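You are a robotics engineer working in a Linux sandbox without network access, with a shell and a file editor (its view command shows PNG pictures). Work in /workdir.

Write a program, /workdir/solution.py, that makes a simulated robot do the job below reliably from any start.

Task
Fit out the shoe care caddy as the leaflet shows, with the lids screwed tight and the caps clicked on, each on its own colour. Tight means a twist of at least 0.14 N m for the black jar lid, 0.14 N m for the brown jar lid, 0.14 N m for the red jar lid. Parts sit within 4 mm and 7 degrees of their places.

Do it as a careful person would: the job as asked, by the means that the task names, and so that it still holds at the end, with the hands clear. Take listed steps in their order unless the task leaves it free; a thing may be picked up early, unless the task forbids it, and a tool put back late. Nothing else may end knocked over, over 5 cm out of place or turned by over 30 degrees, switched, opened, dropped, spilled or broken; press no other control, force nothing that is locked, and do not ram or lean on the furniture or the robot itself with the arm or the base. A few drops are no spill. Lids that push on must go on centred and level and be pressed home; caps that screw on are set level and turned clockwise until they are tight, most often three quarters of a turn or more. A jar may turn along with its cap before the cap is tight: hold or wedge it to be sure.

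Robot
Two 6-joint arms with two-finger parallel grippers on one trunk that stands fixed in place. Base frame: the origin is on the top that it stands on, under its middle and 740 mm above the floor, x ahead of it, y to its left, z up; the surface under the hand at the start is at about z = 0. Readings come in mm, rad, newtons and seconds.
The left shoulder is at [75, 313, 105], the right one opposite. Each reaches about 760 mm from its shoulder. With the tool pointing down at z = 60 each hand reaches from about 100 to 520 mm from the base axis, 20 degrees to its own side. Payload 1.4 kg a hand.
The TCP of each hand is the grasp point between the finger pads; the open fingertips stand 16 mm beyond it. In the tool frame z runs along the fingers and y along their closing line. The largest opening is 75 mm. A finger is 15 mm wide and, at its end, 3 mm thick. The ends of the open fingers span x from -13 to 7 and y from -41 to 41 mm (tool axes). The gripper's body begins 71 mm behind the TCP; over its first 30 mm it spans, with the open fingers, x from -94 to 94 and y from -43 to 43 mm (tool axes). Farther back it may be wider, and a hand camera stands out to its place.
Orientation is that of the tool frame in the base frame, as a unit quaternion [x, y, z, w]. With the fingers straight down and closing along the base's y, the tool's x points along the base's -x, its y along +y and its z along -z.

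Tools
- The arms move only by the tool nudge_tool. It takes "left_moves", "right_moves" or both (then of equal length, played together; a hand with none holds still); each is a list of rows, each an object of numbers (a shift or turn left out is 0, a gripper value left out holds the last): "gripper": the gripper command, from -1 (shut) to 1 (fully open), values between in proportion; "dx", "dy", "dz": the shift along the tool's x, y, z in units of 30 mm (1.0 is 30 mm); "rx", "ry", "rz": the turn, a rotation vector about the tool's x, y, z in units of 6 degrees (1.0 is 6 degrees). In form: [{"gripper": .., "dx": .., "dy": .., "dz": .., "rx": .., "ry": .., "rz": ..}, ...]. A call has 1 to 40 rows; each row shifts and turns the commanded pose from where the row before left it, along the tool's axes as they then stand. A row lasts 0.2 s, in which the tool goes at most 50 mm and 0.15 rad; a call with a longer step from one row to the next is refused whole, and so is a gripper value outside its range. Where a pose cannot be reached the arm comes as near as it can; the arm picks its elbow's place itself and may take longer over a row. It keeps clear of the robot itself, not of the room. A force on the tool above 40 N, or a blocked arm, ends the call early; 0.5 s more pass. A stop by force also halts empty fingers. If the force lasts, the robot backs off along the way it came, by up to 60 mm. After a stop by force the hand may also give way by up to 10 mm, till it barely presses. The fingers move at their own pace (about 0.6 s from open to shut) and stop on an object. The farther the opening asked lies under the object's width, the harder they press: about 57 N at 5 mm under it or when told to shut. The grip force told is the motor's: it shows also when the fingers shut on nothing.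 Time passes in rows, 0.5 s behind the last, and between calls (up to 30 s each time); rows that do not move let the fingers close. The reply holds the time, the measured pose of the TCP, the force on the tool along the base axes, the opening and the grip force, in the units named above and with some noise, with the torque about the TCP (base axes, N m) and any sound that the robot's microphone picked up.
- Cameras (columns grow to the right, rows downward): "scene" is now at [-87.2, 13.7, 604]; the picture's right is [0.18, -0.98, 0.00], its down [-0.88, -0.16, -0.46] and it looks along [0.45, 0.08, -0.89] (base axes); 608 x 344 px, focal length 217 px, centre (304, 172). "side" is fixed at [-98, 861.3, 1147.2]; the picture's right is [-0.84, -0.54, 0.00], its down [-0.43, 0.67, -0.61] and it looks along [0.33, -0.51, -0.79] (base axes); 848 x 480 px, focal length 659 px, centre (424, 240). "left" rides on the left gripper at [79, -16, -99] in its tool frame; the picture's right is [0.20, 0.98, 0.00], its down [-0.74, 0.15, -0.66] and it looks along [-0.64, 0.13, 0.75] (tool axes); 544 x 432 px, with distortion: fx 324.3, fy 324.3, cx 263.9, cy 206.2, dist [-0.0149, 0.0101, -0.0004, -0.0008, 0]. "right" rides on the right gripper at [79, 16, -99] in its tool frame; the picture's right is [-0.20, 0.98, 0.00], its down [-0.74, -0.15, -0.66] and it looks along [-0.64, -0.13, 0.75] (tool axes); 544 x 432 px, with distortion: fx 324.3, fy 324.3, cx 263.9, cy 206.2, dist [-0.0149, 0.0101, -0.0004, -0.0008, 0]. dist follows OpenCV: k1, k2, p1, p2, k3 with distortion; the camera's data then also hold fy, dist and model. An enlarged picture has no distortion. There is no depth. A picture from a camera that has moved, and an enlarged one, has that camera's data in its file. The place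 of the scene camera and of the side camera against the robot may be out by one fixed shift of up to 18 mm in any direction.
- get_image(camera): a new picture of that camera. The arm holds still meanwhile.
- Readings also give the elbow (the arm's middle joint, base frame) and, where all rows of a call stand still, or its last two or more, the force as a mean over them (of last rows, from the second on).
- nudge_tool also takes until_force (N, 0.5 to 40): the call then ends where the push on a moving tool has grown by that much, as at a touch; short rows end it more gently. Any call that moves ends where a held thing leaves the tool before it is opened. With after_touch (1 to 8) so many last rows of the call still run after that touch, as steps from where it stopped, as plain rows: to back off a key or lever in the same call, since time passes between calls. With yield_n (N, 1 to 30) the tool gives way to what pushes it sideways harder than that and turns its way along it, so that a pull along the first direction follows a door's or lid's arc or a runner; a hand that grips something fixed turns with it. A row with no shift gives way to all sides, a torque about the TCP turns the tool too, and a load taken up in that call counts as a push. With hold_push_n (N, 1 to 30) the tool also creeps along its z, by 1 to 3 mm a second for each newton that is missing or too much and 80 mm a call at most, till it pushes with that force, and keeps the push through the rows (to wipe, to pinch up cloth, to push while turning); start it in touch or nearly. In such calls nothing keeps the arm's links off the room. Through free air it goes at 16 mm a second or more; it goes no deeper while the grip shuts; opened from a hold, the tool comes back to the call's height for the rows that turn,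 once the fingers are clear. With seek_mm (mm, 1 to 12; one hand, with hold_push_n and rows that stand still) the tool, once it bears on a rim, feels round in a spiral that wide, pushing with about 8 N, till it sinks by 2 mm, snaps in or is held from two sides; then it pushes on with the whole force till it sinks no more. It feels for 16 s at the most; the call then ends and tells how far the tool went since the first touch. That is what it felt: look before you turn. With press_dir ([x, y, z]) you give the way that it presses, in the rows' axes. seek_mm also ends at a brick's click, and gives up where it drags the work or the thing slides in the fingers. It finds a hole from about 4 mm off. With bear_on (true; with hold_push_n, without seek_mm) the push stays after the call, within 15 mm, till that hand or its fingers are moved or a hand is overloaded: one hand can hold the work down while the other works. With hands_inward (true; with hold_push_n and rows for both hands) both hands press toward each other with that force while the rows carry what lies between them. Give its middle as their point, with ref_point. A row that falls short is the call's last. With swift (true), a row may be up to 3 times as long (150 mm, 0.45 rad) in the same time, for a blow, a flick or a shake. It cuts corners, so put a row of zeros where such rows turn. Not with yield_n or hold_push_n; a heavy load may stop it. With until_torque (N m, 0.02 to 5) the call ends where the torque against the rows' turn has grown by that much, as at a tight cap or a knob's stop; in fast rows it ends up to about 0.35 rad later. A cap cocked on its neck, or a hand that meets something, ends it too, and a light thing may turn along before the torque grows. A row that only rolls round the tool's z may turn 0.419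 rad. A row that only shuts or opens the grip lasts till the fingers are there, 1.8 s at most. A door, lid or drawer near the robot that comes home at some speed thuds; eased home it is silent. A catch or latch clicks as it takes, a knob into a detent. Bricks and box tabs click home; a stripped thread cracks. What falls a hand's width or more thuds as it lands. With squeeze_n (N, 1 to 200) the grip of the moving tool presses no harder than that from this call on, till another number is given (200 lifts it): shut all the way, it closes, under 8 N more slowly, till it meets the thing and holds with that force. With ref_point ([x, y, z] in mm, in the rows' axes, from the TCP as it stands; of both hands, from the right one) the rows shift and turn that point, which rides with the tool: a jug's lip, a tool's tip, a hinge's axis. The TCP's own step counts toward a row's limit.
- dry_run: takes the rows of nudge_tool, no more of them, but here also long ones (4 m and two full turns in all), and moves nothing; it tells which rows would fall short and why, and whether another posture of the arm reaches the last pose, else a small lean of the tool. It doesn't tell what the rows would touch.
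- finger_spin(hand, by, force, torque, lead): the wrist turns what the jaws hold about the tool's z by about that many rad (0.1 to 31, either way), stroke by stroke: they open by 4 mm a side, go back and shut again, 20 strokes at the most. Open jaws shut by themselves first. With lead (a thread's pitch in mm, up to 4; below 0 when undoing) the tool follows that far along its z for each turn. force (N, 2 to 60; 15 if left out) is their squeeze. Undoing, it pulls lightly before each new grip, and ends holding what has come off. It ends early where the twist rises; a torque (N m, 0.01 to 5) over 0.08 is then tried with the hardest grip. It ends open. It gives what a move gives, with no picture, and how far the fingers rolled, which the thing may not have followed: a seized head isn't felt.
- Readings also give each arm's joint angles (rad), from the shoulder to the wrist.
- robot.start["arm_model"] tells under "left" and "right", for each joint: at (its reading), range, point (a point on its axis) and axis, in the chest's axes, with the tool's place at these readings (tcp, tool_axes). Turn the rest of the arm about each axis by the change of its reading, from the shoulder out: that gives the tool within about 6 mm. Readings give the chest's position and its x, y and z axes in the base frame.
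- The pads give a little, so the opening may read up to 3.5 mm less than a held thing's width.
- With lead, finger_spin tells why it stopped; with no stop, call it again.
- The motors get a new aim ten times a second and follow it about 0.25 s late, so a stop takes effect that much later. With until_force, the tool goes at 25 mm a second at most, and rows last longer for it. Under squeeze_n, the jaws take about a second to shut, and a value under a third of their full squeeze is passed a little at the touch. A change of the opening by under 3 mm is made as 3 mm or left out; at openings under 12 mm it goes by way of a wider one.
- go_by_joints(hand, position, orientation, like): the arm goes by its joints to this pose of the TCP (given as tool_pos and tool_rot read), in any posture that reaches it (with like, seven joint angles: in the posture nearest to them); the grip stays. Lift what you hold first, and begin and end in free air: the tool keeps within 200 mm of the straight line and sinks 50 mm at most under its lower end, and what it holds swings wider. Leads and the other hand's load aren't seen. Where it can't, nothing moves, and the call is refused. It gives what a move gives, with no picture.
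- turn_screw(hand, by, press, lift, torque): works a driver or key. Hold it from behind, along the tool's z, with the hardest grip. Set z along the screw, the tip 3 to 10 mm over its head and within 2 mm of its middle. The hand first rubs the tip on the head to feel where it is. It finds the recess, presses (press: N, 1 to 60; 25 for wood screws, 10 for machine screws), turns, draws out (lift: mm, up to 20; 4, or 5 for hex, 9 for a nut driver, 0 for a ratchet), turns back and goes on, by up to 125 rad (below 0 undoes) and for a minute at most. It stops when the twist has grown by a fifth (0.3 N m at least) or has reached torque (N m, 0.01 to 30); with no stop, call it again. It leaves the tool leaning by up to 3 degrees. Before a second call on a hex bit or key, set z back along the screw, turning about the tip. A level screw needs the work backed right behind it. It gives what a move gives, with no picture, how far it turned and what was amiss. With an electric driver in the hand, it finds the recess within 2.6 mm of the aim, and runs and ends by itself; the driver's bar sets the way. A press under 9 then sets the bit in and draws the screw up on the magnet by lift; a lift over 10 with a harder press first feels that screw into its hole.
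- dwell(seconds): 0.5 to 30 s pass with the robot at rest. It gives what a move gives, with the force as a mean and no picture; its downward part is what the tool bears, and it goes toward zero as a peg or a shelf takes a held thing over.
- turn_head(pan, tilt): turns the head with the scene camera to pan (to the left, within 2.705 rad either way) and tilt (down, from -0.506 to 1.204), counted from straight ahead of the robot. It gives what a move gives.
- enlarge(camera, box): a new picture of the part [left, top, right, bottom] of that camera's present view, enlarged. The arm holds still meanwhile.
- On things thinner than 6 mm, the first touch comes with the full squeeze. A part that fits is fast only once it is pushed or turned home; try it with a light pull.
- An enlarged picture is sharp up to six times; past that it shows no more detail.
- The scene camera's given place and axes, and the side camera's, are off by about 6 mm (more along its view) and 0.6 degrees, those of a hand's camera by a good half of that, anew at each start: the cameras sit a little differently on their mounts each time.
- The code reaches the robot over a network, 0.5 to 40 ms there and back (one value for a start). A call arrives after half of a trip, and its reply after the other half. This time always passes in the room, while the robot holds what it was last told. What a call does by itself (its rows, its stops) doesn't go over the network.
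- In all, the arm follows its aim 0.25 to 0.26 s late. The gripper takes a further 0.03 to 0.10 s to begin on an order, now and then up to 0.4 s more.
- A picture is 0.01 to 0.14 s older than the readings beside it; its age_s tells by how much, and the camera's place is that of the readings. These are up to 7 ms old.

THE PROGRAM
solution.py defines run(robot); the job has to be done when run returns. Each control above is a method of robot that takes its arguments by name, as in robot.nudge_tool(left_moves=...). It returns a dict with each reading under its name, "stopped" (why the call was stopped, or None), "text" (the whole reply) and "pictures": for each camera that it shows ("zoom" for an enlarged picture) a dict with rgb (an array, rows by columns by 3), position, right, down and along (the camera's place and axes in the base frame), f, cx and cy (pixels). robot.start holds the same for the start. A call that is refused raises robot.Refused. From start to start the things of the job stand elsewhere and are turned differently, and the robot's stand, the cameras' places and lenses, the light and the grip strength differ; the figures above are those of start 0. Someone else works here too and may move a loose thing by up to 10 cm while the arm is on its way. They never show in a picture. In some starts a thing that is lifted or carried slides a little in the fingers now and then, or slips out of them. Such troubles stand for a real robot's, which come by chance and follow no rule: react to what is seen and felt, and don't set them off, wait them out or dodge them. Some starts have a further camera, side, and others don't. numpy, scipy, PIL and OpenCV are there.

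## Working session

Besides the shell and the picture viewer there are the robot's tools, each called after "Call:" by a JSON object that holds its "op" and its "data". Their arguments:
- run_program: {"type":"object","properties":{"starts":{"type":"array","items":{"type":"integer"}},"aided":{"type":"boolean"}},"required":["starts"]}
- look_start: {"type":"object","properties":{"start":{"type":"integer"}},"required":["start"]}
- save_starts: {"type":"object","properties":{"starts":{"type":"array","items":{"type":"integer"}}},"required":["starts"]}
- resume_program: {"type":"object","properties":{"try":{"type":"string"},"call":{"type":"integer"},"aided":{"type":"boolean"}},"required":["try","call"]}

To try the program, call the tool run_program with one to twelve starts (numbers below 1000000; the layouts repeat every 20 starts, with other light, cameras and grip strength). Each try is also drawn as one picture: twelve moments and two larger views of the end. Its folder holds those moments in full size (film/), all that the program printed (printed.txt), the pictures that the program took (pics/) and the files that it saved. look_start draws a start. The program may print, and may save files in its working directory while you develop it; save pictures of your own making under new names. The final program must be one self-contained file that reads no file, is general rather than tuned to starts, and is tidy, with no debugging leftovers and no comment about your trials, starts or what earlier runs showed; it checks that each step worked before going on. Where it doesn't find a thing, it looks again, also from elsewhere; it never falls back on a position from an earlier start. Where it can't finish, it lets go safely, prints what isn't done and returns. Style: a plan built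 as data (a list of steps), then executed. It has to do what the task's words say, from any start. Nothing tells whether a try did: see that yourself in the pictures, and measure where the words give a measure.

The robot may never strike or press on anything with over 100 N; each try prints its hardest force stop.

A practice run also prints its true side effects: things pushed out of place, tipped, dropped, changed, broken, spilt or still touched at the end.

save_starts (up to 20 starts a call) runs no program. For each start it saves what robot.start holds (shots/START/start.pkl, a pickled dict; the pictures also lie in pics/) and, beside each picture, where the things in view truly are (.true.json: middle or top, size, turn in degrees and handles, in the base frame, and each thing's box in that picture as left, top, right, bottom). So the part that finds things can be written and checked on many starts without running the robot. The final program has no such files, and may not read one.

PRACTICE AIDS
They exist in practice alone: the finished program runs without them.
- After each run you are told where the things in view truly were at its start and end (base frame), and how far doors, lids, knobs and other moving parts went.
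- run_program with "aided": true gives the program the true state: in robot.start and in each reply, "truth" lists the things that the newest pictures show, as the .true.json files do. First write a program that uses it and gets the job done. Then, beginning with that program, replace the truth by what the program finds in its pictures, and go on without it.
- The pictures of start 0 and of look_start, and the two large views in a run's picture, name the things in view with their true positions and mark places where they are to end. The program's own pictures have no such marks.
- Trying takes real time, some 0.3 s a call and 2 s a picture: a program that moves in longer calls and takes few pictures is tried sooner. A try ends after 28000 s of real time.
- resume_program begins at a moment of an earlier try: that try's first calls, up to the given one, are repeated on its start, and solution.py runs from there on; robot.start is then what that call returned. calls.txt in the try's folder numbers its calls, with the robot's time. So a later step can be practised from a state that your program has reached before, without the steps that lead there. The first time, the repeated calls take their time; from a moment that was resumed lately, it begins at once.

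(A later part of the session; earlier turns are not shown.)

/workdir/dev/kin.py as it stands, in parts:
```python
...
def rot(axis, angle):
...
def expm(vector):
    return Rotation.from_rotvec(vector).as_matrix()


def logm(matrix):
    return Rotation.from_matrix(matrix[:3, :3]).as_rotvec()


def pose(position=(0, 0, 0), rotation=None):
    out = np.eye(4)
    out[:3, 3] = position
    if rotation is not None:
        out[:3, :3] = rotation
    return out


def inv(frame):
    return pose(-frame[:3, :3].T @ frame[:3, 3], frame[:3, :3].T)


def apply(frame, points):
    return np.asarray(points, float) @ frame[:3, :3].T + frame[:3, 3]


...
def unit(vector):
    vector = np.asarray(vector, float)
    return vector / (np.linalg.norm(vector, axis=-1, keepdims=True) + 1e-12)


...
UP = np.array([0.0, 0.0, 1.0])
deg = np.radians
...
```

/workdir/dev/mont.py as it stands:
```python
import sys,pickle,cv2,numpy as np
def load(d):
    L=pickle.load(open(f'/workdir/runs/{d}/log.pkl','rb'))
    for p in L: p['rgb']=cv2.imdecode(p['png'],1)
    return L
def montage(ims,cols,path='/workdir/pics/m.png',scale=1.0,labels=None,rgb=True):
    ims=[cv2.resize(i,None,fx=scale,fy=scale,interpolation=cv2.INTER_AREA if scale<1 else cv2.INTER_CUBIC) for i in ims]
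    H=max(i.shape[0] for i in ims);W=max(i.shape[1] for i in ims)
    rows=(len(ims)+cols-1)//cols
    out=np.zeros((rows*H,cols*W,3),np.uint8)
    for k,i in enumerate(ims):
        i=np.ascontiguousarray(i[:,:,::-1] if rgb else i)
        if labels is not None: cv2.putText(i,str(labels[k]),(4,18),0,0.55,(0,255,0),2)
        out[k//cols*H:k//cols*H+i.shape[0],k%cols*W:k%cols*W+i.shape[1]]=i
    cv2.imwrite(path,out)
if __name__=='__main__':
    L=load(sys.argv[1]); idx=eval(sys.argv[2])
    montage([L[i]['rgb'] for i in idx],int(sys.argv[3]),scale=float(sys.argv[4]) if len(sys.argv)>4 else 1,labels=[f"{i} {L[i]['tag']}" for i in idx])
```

View /workdir/pics/m.png

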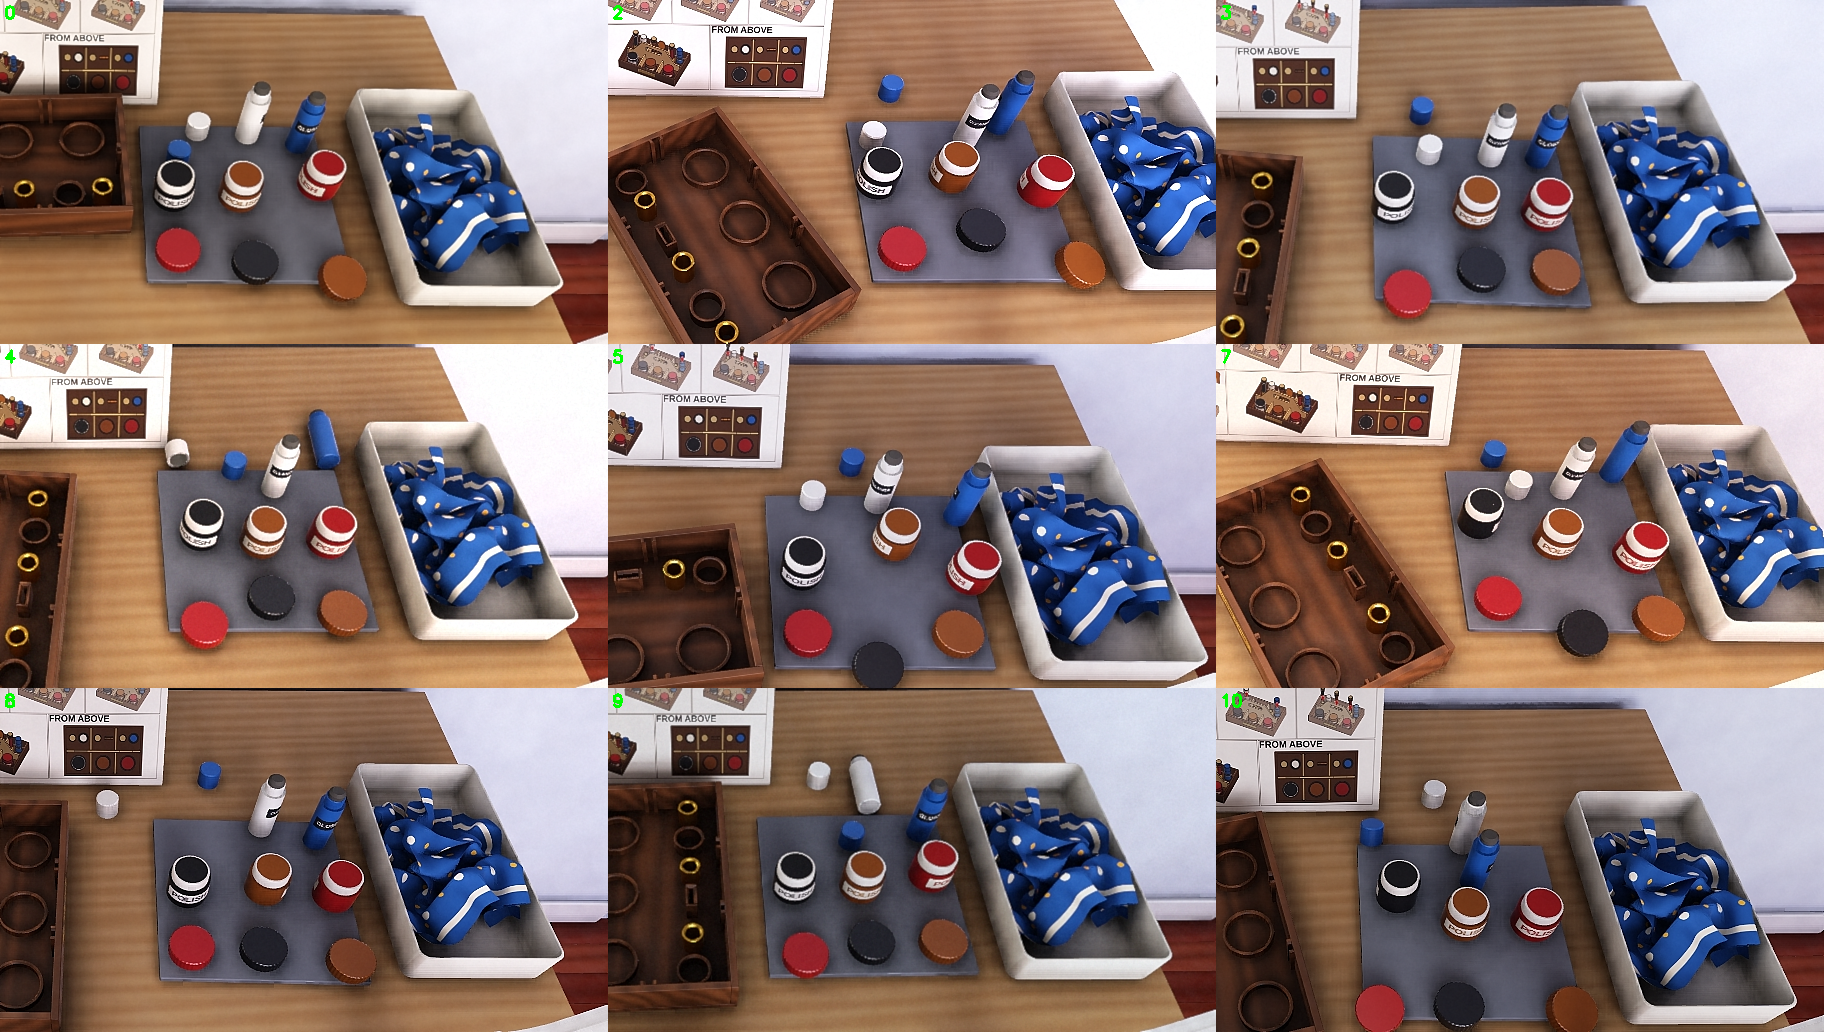

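View /workdir/pics/m2.png

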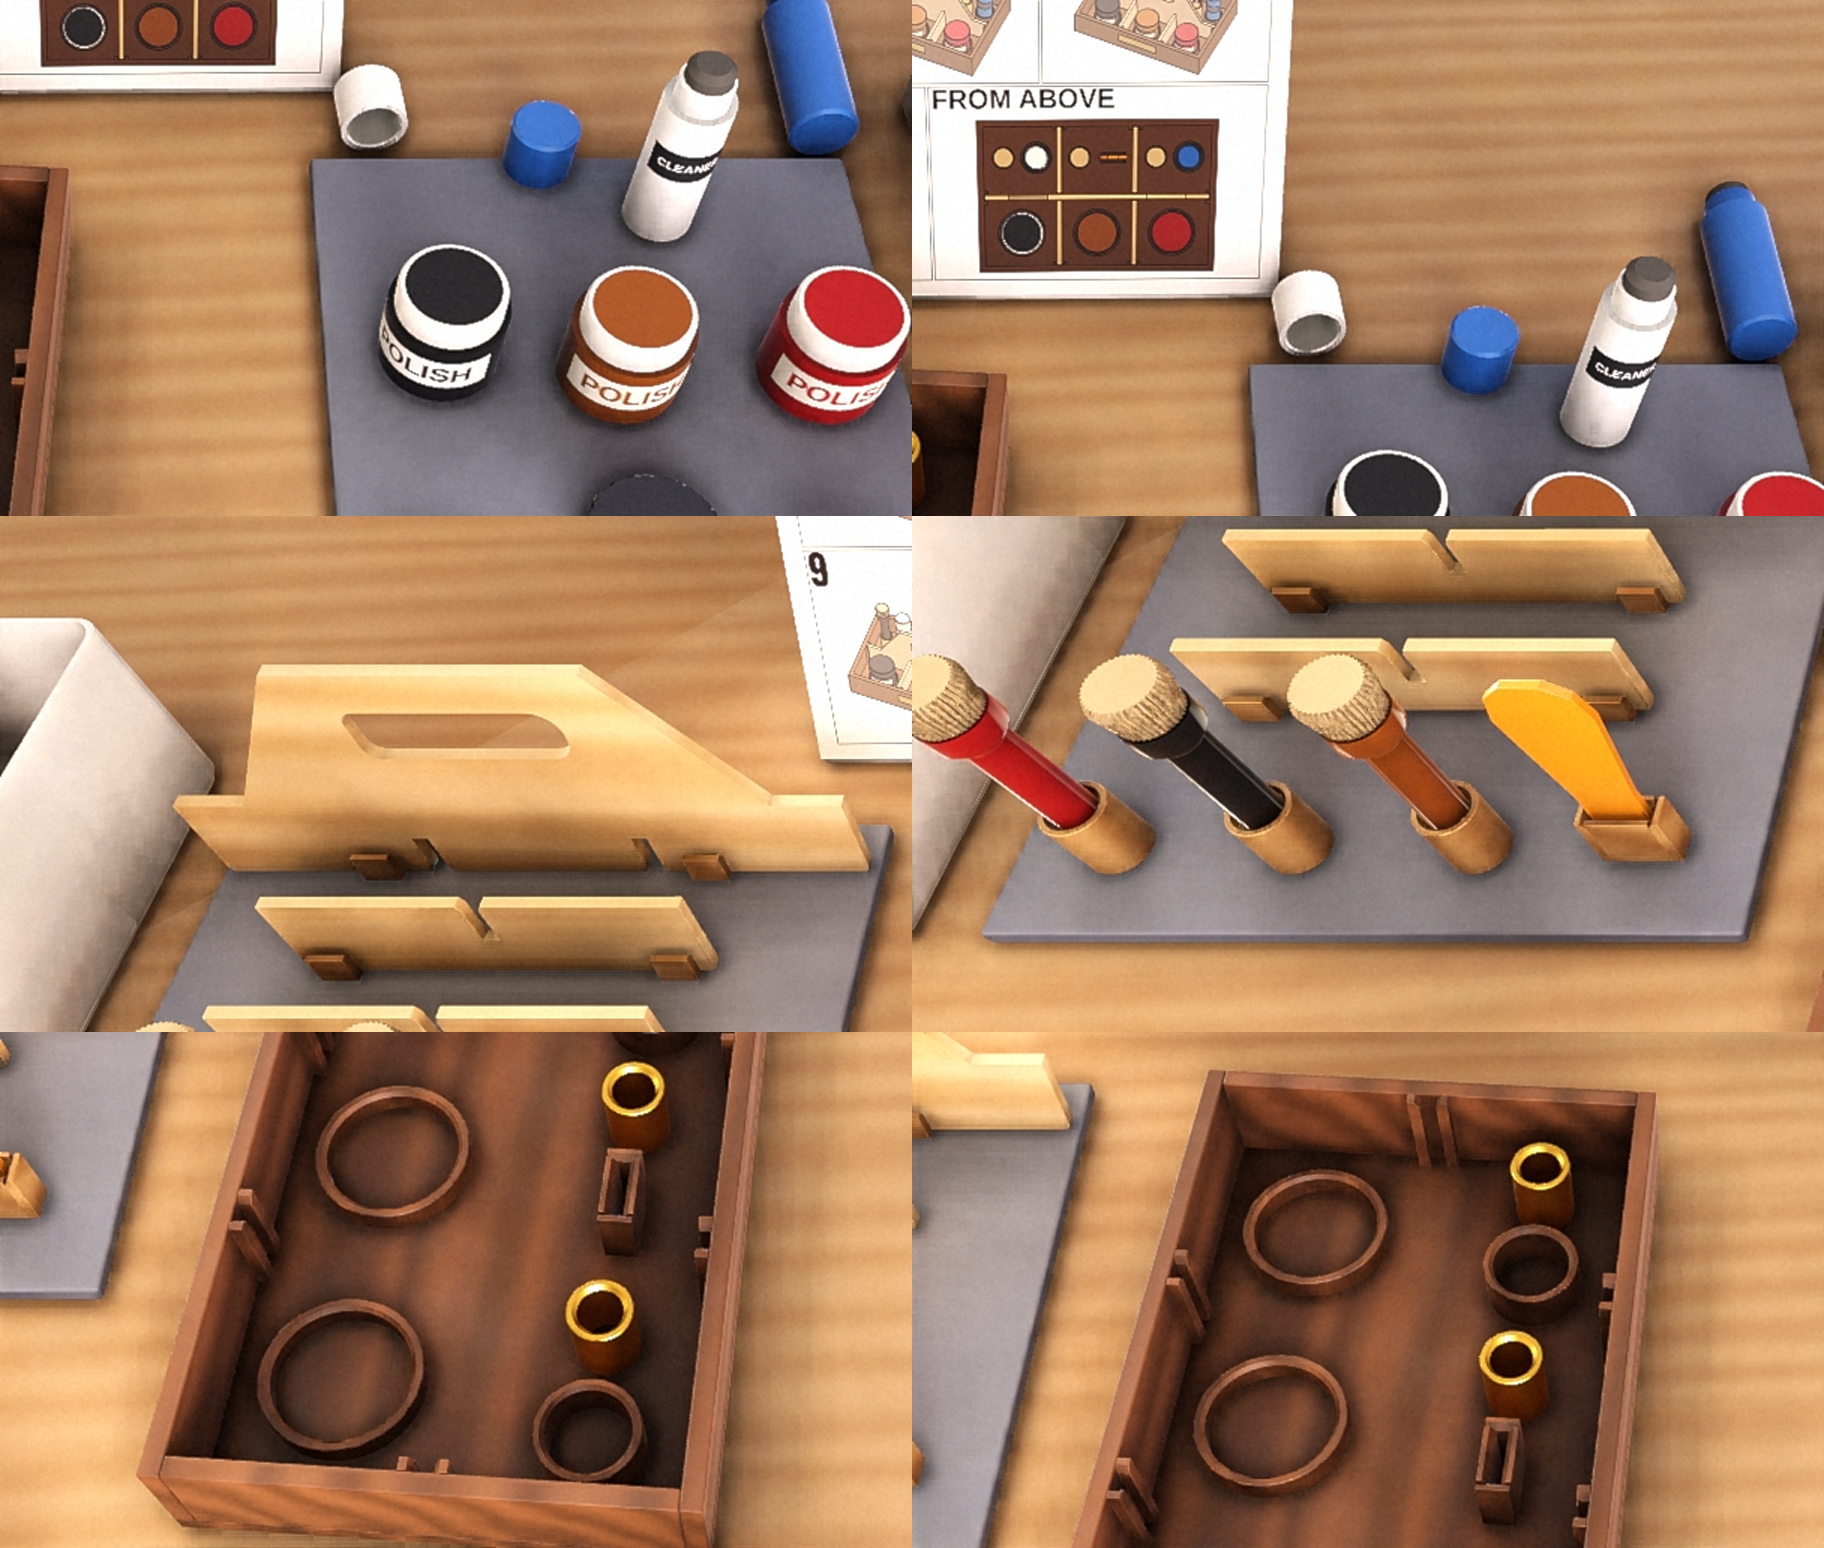

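```bash
cd /workdir; cat > dev/solid.py <<'E'
from kin import *
import cv2
from scipy.spatial import ConvexHull

# ------------------------------------------------------------------ solids

FAR = 1e6


class Shape:
    """A rigid shape made of convex blocks and of tubes along its z axis.

    A block is (corners, colour); a tube is (x, y, inner radius, outer radius,
    z0, z1, colour).  A colour is RGB, or a pair of them for tops and sides.
    """

    def __init__(self, blocks=(), tubes=(), step=4.0):
        self.tubes = np.array([t[:6] for t in tubes], float).reshape(-1, 6)
        self.colours = np.array([self._pair(p[-1]) for p in [*blocks, *tubes]])
        faces, points, tangents, self.corners = [], [], [], []
        for corners, _ in blocks:
            corners = np.array(corners, float)
            hull = ConvexHull(corners)
            faces.append(np.unique(hull.equations.round(4) + 0.0, axis=0))
            self.corners.append(corners)
            on = np.abs(corners @ faces[-1][:, :3].T + faces[-1][:, 3]) < 0.05
            for i, j in zip(*np.nonzero(np.triu(on.astype(int) @ on.T >= 2, 1))):
                count = int(np.linalg.norm(corners[j] - corners[i]) / step + 0.6)
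                share = (np.arange(count)[:, None] + 0.5) / max(count, 1)
                points.append(corners[i] + share * (corners[j] - corners[i]))
                tangents.append(np.tile(unit(corners[j] - corners[i]), (count, 1)))
        self.planes = np.tile([0, 0, 1.0, -FAR], (len(faces), max(map(len, faces), default=0), 1))
        for k, face in enumerate(faces):
            self.planes[k, :len(face)] = face
        for x, y, inner, outer, z0, z1 in self.tubes:
            self.corners.append(box(x - outer, x + outer, y - outer, y + outer, z0, z1))
            for radius in {inner, outer} - {0.0}:
                a = np.linspace(0, 2 * np.pi, max(20, int(2 * np.pi * radius / step)), endpoint=False)
                for z in (z0, z1):
                    points.append(np.c_[x + radius * np.cos(a), y + radius * np.sin(a), z + 0 * a])
                    tangents.append(np.c_[-np.sin(a), np.cos(a), 0 * a])
        self.points, self.tangents, self.step = np.vstack(points), np.vstack(tangents), step
        every = np.vstack(self.corners)
        self.low, self.high = every.min(0), every.max(0)
        self.middle = (self.low + self.high) / 2
        self.radius = np.linalg.norm(self.high - self.low) / 2

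    @staticmethod
    def _pair(colour):
        colour = np.array(colour, float)
        return colour if colour.ndim == 2 else np.array([colour, 0.8 * colour])

    def edges(self, eye):
        """Points and tangents of the creases, and of the outline seen from eye."""
        points, tangents = [self.points], [self.tangents]
        for x, y, _, outer, z0, z1 in self.tubes:
            away = np.hypot(eye[0] - x, eye[1] - y)
            count = int((z1 - z0) / self.step + 0.5)
            if away > outer and count:
                z = z0 + (np.arange(count) + 0.5) / count * (z1 - z0)
                for sign in (-1, 1):
                    a = np.arctan2(eye[1] - y, eye[0] - x) + sign * np.arccos(outer / away)
                    points.append(np.c_[x + outer * np.cos(a) + 0 * z, y + outer * np.sin(a) + 0 * z, z])
                    tangents.append(np.tile(UP, (count, 1)))
        return np.vstack(points), np.vstack(tangents)

    def cast(self, eye, rays):
        """For each ray: the distance to the first hit, the normal there and the piece hit."""
        depths, normals = [], []
        with np.errstate(divide="ignore", invalid="ignore"):
            if len(self.planes):
                rate = np.einsum("ki,mpi->kmp", rays, self.planes[..., :3])
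                t = -(self.planes[..., :3] @ eye + self.planes[..., 3]) / (rate + 1e-12)
                entries = np.where(rate < -1e-12, t, -FAR)
                first = entries.max(2)
                hit = (first < np.where(rate >= -1e-12, t, FAR).min(2)) & (first > 0)
                depths.append(np.where(hit, first, FAR))
                normals.append(self.planes[np.arange(len(self.planes)), entries.argmax(2), :3])
            if len(self.tubes):
                x, y, inner, outer, z0, z1 = self.tubes.T
                ox, oy = eye[0] - x, eye[1] - y
                dx, dy, dz = rays.T[:, :, None]
                a, b = dx * dx + dy * dy, dx * ox + dy * oy
                best = np.full(b.shape, FAR)
                normal = np.zeros(b.shape + (3,))
                for radius, sign in ((outer, -1), (inner, 1)):
                    t = (-b + sign * np.sqrt(b * b - a * (ox * ox + oy * oy - radius ** 2))) / a
                    z = eye[2] + t * dz
                    hit = (t > 0) & (t < best) & (z >= z0) & (z <= z1) & (radius > 0)
                    best[hit] = t[hit]
                    normal[hit] = -sign * unit(np.stack([ox + t * dx, oy + t * dy, 0 * t], -1)[hit])
                t = (np.where(dz < 0, z1, z0) - eye[2]) / dz
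                off = np.hypot(ox + t * dx, oy + t * dy)
                hit = (t > 0) & (t < best) & (off >= inner) & (off <= outer)
                best[hit] = t[hit]
                normal[hit] = (-np.sign(dz) + 0 * t)[hit][:, None] * UP
                depths.append(best)
                normals.append(normal)
        depths, normals = np.hstack(depths), np.hstack(normals)
        piece, row = depths.argmin(1), np.arange(len(rays))
        return depths[row, piece], normals[row, piece], piece

    def distance(self, points):
        """A lower bound of the distance from each point to the shape (below 0: inside)."""
        best = np.full(len(points), FAR)
        if len(self.planes):
            out = np.einsum("ki,mpi->kmp", points, self.planes[..., :3]) + self.planes[..., 3]
            best = out.max(2).min(1)
        if len(self.tubes):
            x, y, inner, outer, z0, z1 = self.tubes.T
            off = np.hypot(points[:, :1] - x, points[:, 1:2] - y)
            across = np.maximum(off - outer, np.where(inner > 0, inner - off, -FAR))
            along = np.maximum(z0 - points[:, 2:], points[:, 2:] - z1)
            out = np.where((across > 0) & (along > 0), np.hypot(across, along), np.maximum(across, along))
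            best = np.minimum(best, out.min(1))
        return best


def box(x0, x1, y0, y1, z0, z1):
    return np.array([(x, y, z) for x in (x0, x1) for y in (y0, y1) for z in (z0, z1)], float)


def plate(outline, thickness):
    """Corners of an upright plate with this convex outline in x and z."""
    return [(x, y, z) for x, z in outline for y in (-thickness / 2, thickness / 2)]


TABLE_COLOUR = np.array([180.0, 138.0, 90.0])


def trace(bodies, eye, rays):
    """Distance, expected colour and body number (-1: the table) along each ray."""
    depth = np.where(rays[:, 2] < -0.02, eye[2] / np.maximum(-rays[:, 2], 0.02), FAR / 2)
    colour = np.tile(TABLE_COLOUR, (len(rays), 1))
    owner = np.full(len(rays), -1)
    for number, (shape, frame) in enumerate(bodies):
        to = apply(frame, shape.middle) - eye
        near = np.nonzero(to @ to - np.maximum(rays @ to, 0) ** 2 < shape.radius ** 2)[0]
        if not len(near):
            continue
        t, normal, piece = shape.cast(apply(inv(frame), eye), rays[near] @ frame[:3, :3])
        first = t < depth[near]
        rows, lit = near[first], np.clip(normal[first] @ frame[2, :3], 0, 1)[:, None]
        depth[rows], owner[rows] = t[first], number
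        colour[rows] = lit * shape.colours[piece[first], 0] + (1 - lit) * shape.colours[piece[first], 1]
    return depth, colour, owner
E
cat > dev/vision.py <<'E'
from solid import *

# ------------------------------------------------------------------ vision


class View:
    """A picture without distortion, with the pose of its camera."""

    def __init__(self, picture, frame=None):
        rgb = np.ascontiguousarray(picture["rgb"])
        self.f, self.centre = picture["f"], np.array([picture["cx"], picture["cy"]]) - 0.5
        if picture.get("dist") is not None:
            lens = np.array([[self.f, 0, self.centre[0]], [0, self.f, self.centre[1]], [0, 0, 1]])
            maps = cv2.initUndistortRectifyMap(lens, np.array(picture["dist"], float), None, lens,
                                               rgb.shape[1::-1], cv2.CV_32FC1)
            rgb = cv2.remap(rgb, *maps, cv2.INTER_CUBIC, borderMode=cv2.BORDER_REPLICATE)
        self.rgb, self.size = rgb, np.array(rgb.shape[1::-1])
        self.soft = cv2.GaussianBlur(rgb.astype(np.float32), (0, 0), 0.7)
        self.told = pose(picture["position"], Rotation.from_matrix(
            np.array([picture["right"], picture["down"], picture["along"]]).T).as_matrix())
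        self.frame = self.told if frame is None else frame

    def project(self, points):
        local = apply(inv(self.frame), points)
        return self.centre + self.f * local[..., :2] / np.maximum(local[..., 2:], 1.0)

    def rays(self, pixels):
        flat = (np.asarray(pixels, float) - self.centre) / self.f
        return unit(np.concatenate([flat, np.ones_like(flat[..., :1])], -1)) @ self.frame[:3, :3].T

    def on_level(self, pixels, z):
        rays = self.rays(pixels)
        return self.frame[:3, 3] + rays * (z - self.frame[2, 3]) / rays[..., 2:]

    def inside(self, pixels, margin=3):
        return ((pixels >= margin) & (pixels <= self.size - 1 - margin)).all(-1)

    def sample(self, pixels, image=None):
        flat = np.asarray(pixels, np.float32).reshape(-1, 2)
        padded = np.zeros((-(-len(flat) // 1024) * 1024, 2), np.float32)
        padded[:len(flat)] = flat
        out = cv2.remap(self.soft if image is None else image, padded.reshape(-1, 1024, 2), None,
                        cv2.INTER_LINEAR, borderMode=cv2.BORDER_REPLICATE)
        return out.reshape(len(padded), -1)[:len(flat)].reshape(np.shape(pixels)[:-1] + (-1,))


def expected_edges(view, shape, frame, others):
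    """The edges of a body that the view should show: points and tangents in the
    body's frame, and the colours to their left and right."""
    eye = view.frame[:3, 3]
    points, tangents = shape.edges(apply(inv(frame), eye))
    world = apply(frame, points)
    pixels = view.project(world)
    along = view.project(world + tangents @ frame[:3, :3].T) - pixels
    reach = np.linalg.norm(world - eye, axis=1)
    keep = view.inside(pixels) & (np.linalg.norm(along, axis=1) * reach > 0.2 * view.f)
    points, tangents, pixels, reach = points[keep], tangents[keep], pixels[keep], reach[keep]
    normal = unit(along[keep]) @ [[0, 1], [-1, 0]]
    count = len(points)
    depth, colour, owner = trace([(shape, frame), *others], eye,
                                 view.rays(np.vstack([pixels - 0.3 * normal, pixels + 0.3 * normal])))
    depth, colour, owner = depth.reshape(2, count), colour.reshape(2, count, 3), owner.reshape(2, count)
    slop = 2.0 + 0.06 * np.sqrt(reach * 15 / view.f * 50)
    keep = ((owner == 0) & (np.abs(depth - reach) < slop + 3)).any(0) & (depth > reach - slop).all(0)
    keep &= np.linalg.norm(colour[1] - colour[0], axis=1) > 22
    return points[keep], tangents[keep], colour[0, keep], colour[1, keep]


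def edge_strength(view, pixels, normal, contrast, reach):
    """How much each edge looks as expected at offsets from -reach to reach across it."""
    offsets = np.arange(-reach - 1, reach + 1.01, 0.5)
    line = pixels[:, None] + offsets[:, None] * normal[:, None]
    side = normal[:, None] @ [[0, 1.2], [-1.2, 0]]
    profile = (view.sample(line) + view.sample(line + side) + view.sample(line - side)) / 3
    change = profile[:, 4:] - profile[:, :-4]
    match = np.maximum((change * unit(contrast)[:, None]).sum(-1), 0)
    match *= (match / (np.linalg.norm(change, axis=-1) + 1e-3)) ** 2
    return offsets[2:-2], match * view.inside(line[:, 2:-2], 1)


def nudged(frame, twist):
    """The frame shifted and turned by a twist given in its own axes."""
    return frame @ pose(twist[:3], expm(twist[3:]))


def twist_of(frame, other):
    step = inv(frame) @ other
    return np.r_[step[:3, 3], logm(step)]


def edge_geometry(view, frame, points, tangents):
    """Pixels and normals of edge points, and how they move with the body's twist."""
    relative = inv(view.frame) @ frame
    local = apply(relative, points)
    depth = np.maximum(local[:, 2:], 1.0)
    pixels = view.centre + view.f * local[:, :2] / depth
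    ahead = tangents @ relative[:3, :3].T
    normal = unit(ahead[:, :2] - local[:, :2] / depth * ahead[:, 2:]) @ [[0, 1], [-1, 0]]
    push = view.f / depth * np.c_[normal, -(normal * local[:, :2] / depth).sum(1)] @ relative[:3, :3]
    return pixels, normal, np.c_[push, np.cross(points, push)]


def find_edges(view, frame, edges, reach):
    """Offset (px) from each expected edge to the best match near it, with its quality."""
    points, tangents, left, right = edges
    pixels, normal, jacobian = edge_geometry(view, frame, points, tangents)
    offsets, match = edge_strength(view, pixels, normal, right - left, reach)
    size = np.linalg.norm(right - left, axis=1)[:, None]
    peak = np.zeros(match.shape, bool)
    peak[:, 1:-1] = (match[:, 1:-1] >= match[:, :-2]) & (match[:, 1:-1] > match[:, 2:])
    quality = np.tanh(match / (4 + 0.25 * size)) * peak
    best = np.clip((quality * np.exp(-0.7 * (offsets / reach) ** 2)).argmax(1), 1, len(offsets) - 2)
    row = np.arange(len(points))
    a, b, c = match[row, best - 1], match[row, best], match[row, best + 1]
    found = offsets[best] + 0.25 * np.clip((a - c) / np.minimum(a - 2 * b + c, -1e-6), -1, 1)
    return found, np.where(quality[row, best] > 0.25, quality[row, best], 0.0), jacobian


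def align(view, shape, frame, others, spread, reaches=(6, 4, 3, 2, 2), prior=None):
    """Fit a body's pose to its edges.  spread is the covariance of the prior twist.
    Gives the pose, the information that the picture holds on it, the share of
    the expected edges that were found and their number."""
    prior = frame if prior is None else prior
    stiffness = np.linalg.inv(spread)
    information, share, edges, moved = np.zeros((6, 6)), 0.0, None, FAR
    for reach in reaches:
        if moved > 1.5:
            edges, moved = expected_edges(view, shape, frame, others), 0.0
        if len(edges[0]) < 8:
            return frame, np.zeros((6, 6)), 0.0, 0
        found, quality, jacobian = find_edges(view, frame, edges, reach)
        offset, step = twist_of(frame, prior), np.zeros(6)
        for scale in (0.6 * reach, 0.4 * reach, 0.25 * reach, 0.25 * reach):
            weight = quality / (1 + ((found - jacobian @ step) / scale) ** 2) ** 2
            weight /= (0.4 + 0.15 * reach) ** 2
            information = jacobian.T @ (weight[:, None] * jacobian)
            step = np.linalg.solve(information + stiffness, jacobian.T @ (weight * found) + stiffness @ offset)
        frame = nudged(frame, step)
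        moved += np.abs(jacobian @ step).mean()
        share = float(np.mean((quality > 0) & (np.abs(found - jacobian @ step) < 1.2)))
    return frame, information, share, len(edges[0])
E
cat > dev/dbg.py <<'E'
import sys; sys.path.insert(0,'/workdir/dev')
from mont import *
from vision import *
np.set_printoptions(precision=2,suppress=True,linewidth=170)
def overlay(view,bodies,draw=None,scale=2,reach=2,crop=None):
    im=cv2.resize(view.rgb,None,fx=scale,fy=scale,interpolation=cv2.INTER_CUBIC)
    for k,(s,f) in enumerate(bodies):
        if draw is not None and k not in draw: continue
        e=expected_edges(view,s,f,bodies[:k]+bodies[k+1:])
        if len(e[0])==0: continue
        px=view.project(apply(f,e[0])); found,q,_=find_edges(view,f,e,reach)
        for p,ff,qq in zip(px,found,q):
            c=(0,255,0) if qq>0 and abs(ff)<1.2 else (0,160,255) if qq>0 else (255,0,255)
            cv2.circle(im,tuple(np.round(((p+0.5)*scale-0.5)*16).astype(int)),16,c,-1,cv2.LINE_AA,4)
    if crop is not None: im=im[int(crop[1]*scale):int(crop[3]*scale),int(crop[0]*scale):int(crop[2]*scale)]
    return im
def render(view,bodies,k=2):
    u,v=np.meshgrid(np.arange(0,view.size[0],k),np.arange(0,view.size[1],k))
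    r=view.rays(np.c_[u.ravel(),v.ravel()]); out=[]
    for i in range(0,len(r),8000): out.append(trace(bodies,view.frame[:3,3],r[i:i+8000])[1])
    return np.vstack(out).reshape(u.shape+(3,)).clip(0,255).astype(np.uint8)
def tthings(t):
    t=t['things'] if isinstance(t,dict) else t
    out={}
    for x in t: out[x['name']+('2' if x['name'] in out else '')]=x
    return out
def ortho(view,frame,z,x0,x1,y0,y1,res=4):
    X,Y=np.meshgrid(np.arange(x0,x1,1/res),np.arange(y1,y0,-1/res))
    P=apply(frame,np.c_[X.ravel(),Y.ravel(),np.full(X.size,z)])
    return view.sample(view.project(P),view.rgb.astype(np.float32)).reshape(X.shape+(3,)).astype(np.uint8)
E
cat > dev/g0.py <<'E'
from dbg import *
TOP=(135,85,62);SIDEC=(95,58,42)
W=(TOP,SIDEC)
walls=[(box(-150,150,-95,-87,0,50),W),(box(-150,150,87,95,0,50),W),(box(-150,-142,-87,87,0,50),W),(box(142,150,-87,87,0,50),W),(box(-142,142,-87,87,0,6),(SIDEC,SIDEC))]
S=Shape(walls)
ims=[]
for st in [4,5]:
    L=load(f'005_start{st}');p=L[1];v=View(p);t=tthings(p['truth'])['shoe care caddy']
    F=pose(t['centre'][:2]+[0],rot('z',deg(t['yaw'])))
    F2,inf,sh,n=align(v,S,F,[],np.diag([20,20,20,.02,.02,.02])**2,reaches=(20,14,10,6,4,3,2,2))
    print(twist_of(F,F2),sh,n)
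    ims.append(overlay(v,[(S,F2)],scale=1.5))
    ims.append(ortho(v,F2,38,-152,152,-100,100,3))
montage(ims,2)
E
cd dev; time python3 g0.py
```

```text
[-7.5   8.6  -9.84  0.    0.01 -0.  ] 0.640973630831643 493
[ 1.67 11.34 -7.86  0.11 -0.   -0.01] 0.5948103792415169 501
real	0m1.492s
user	0m1.552s
sys	0m0.217s
```

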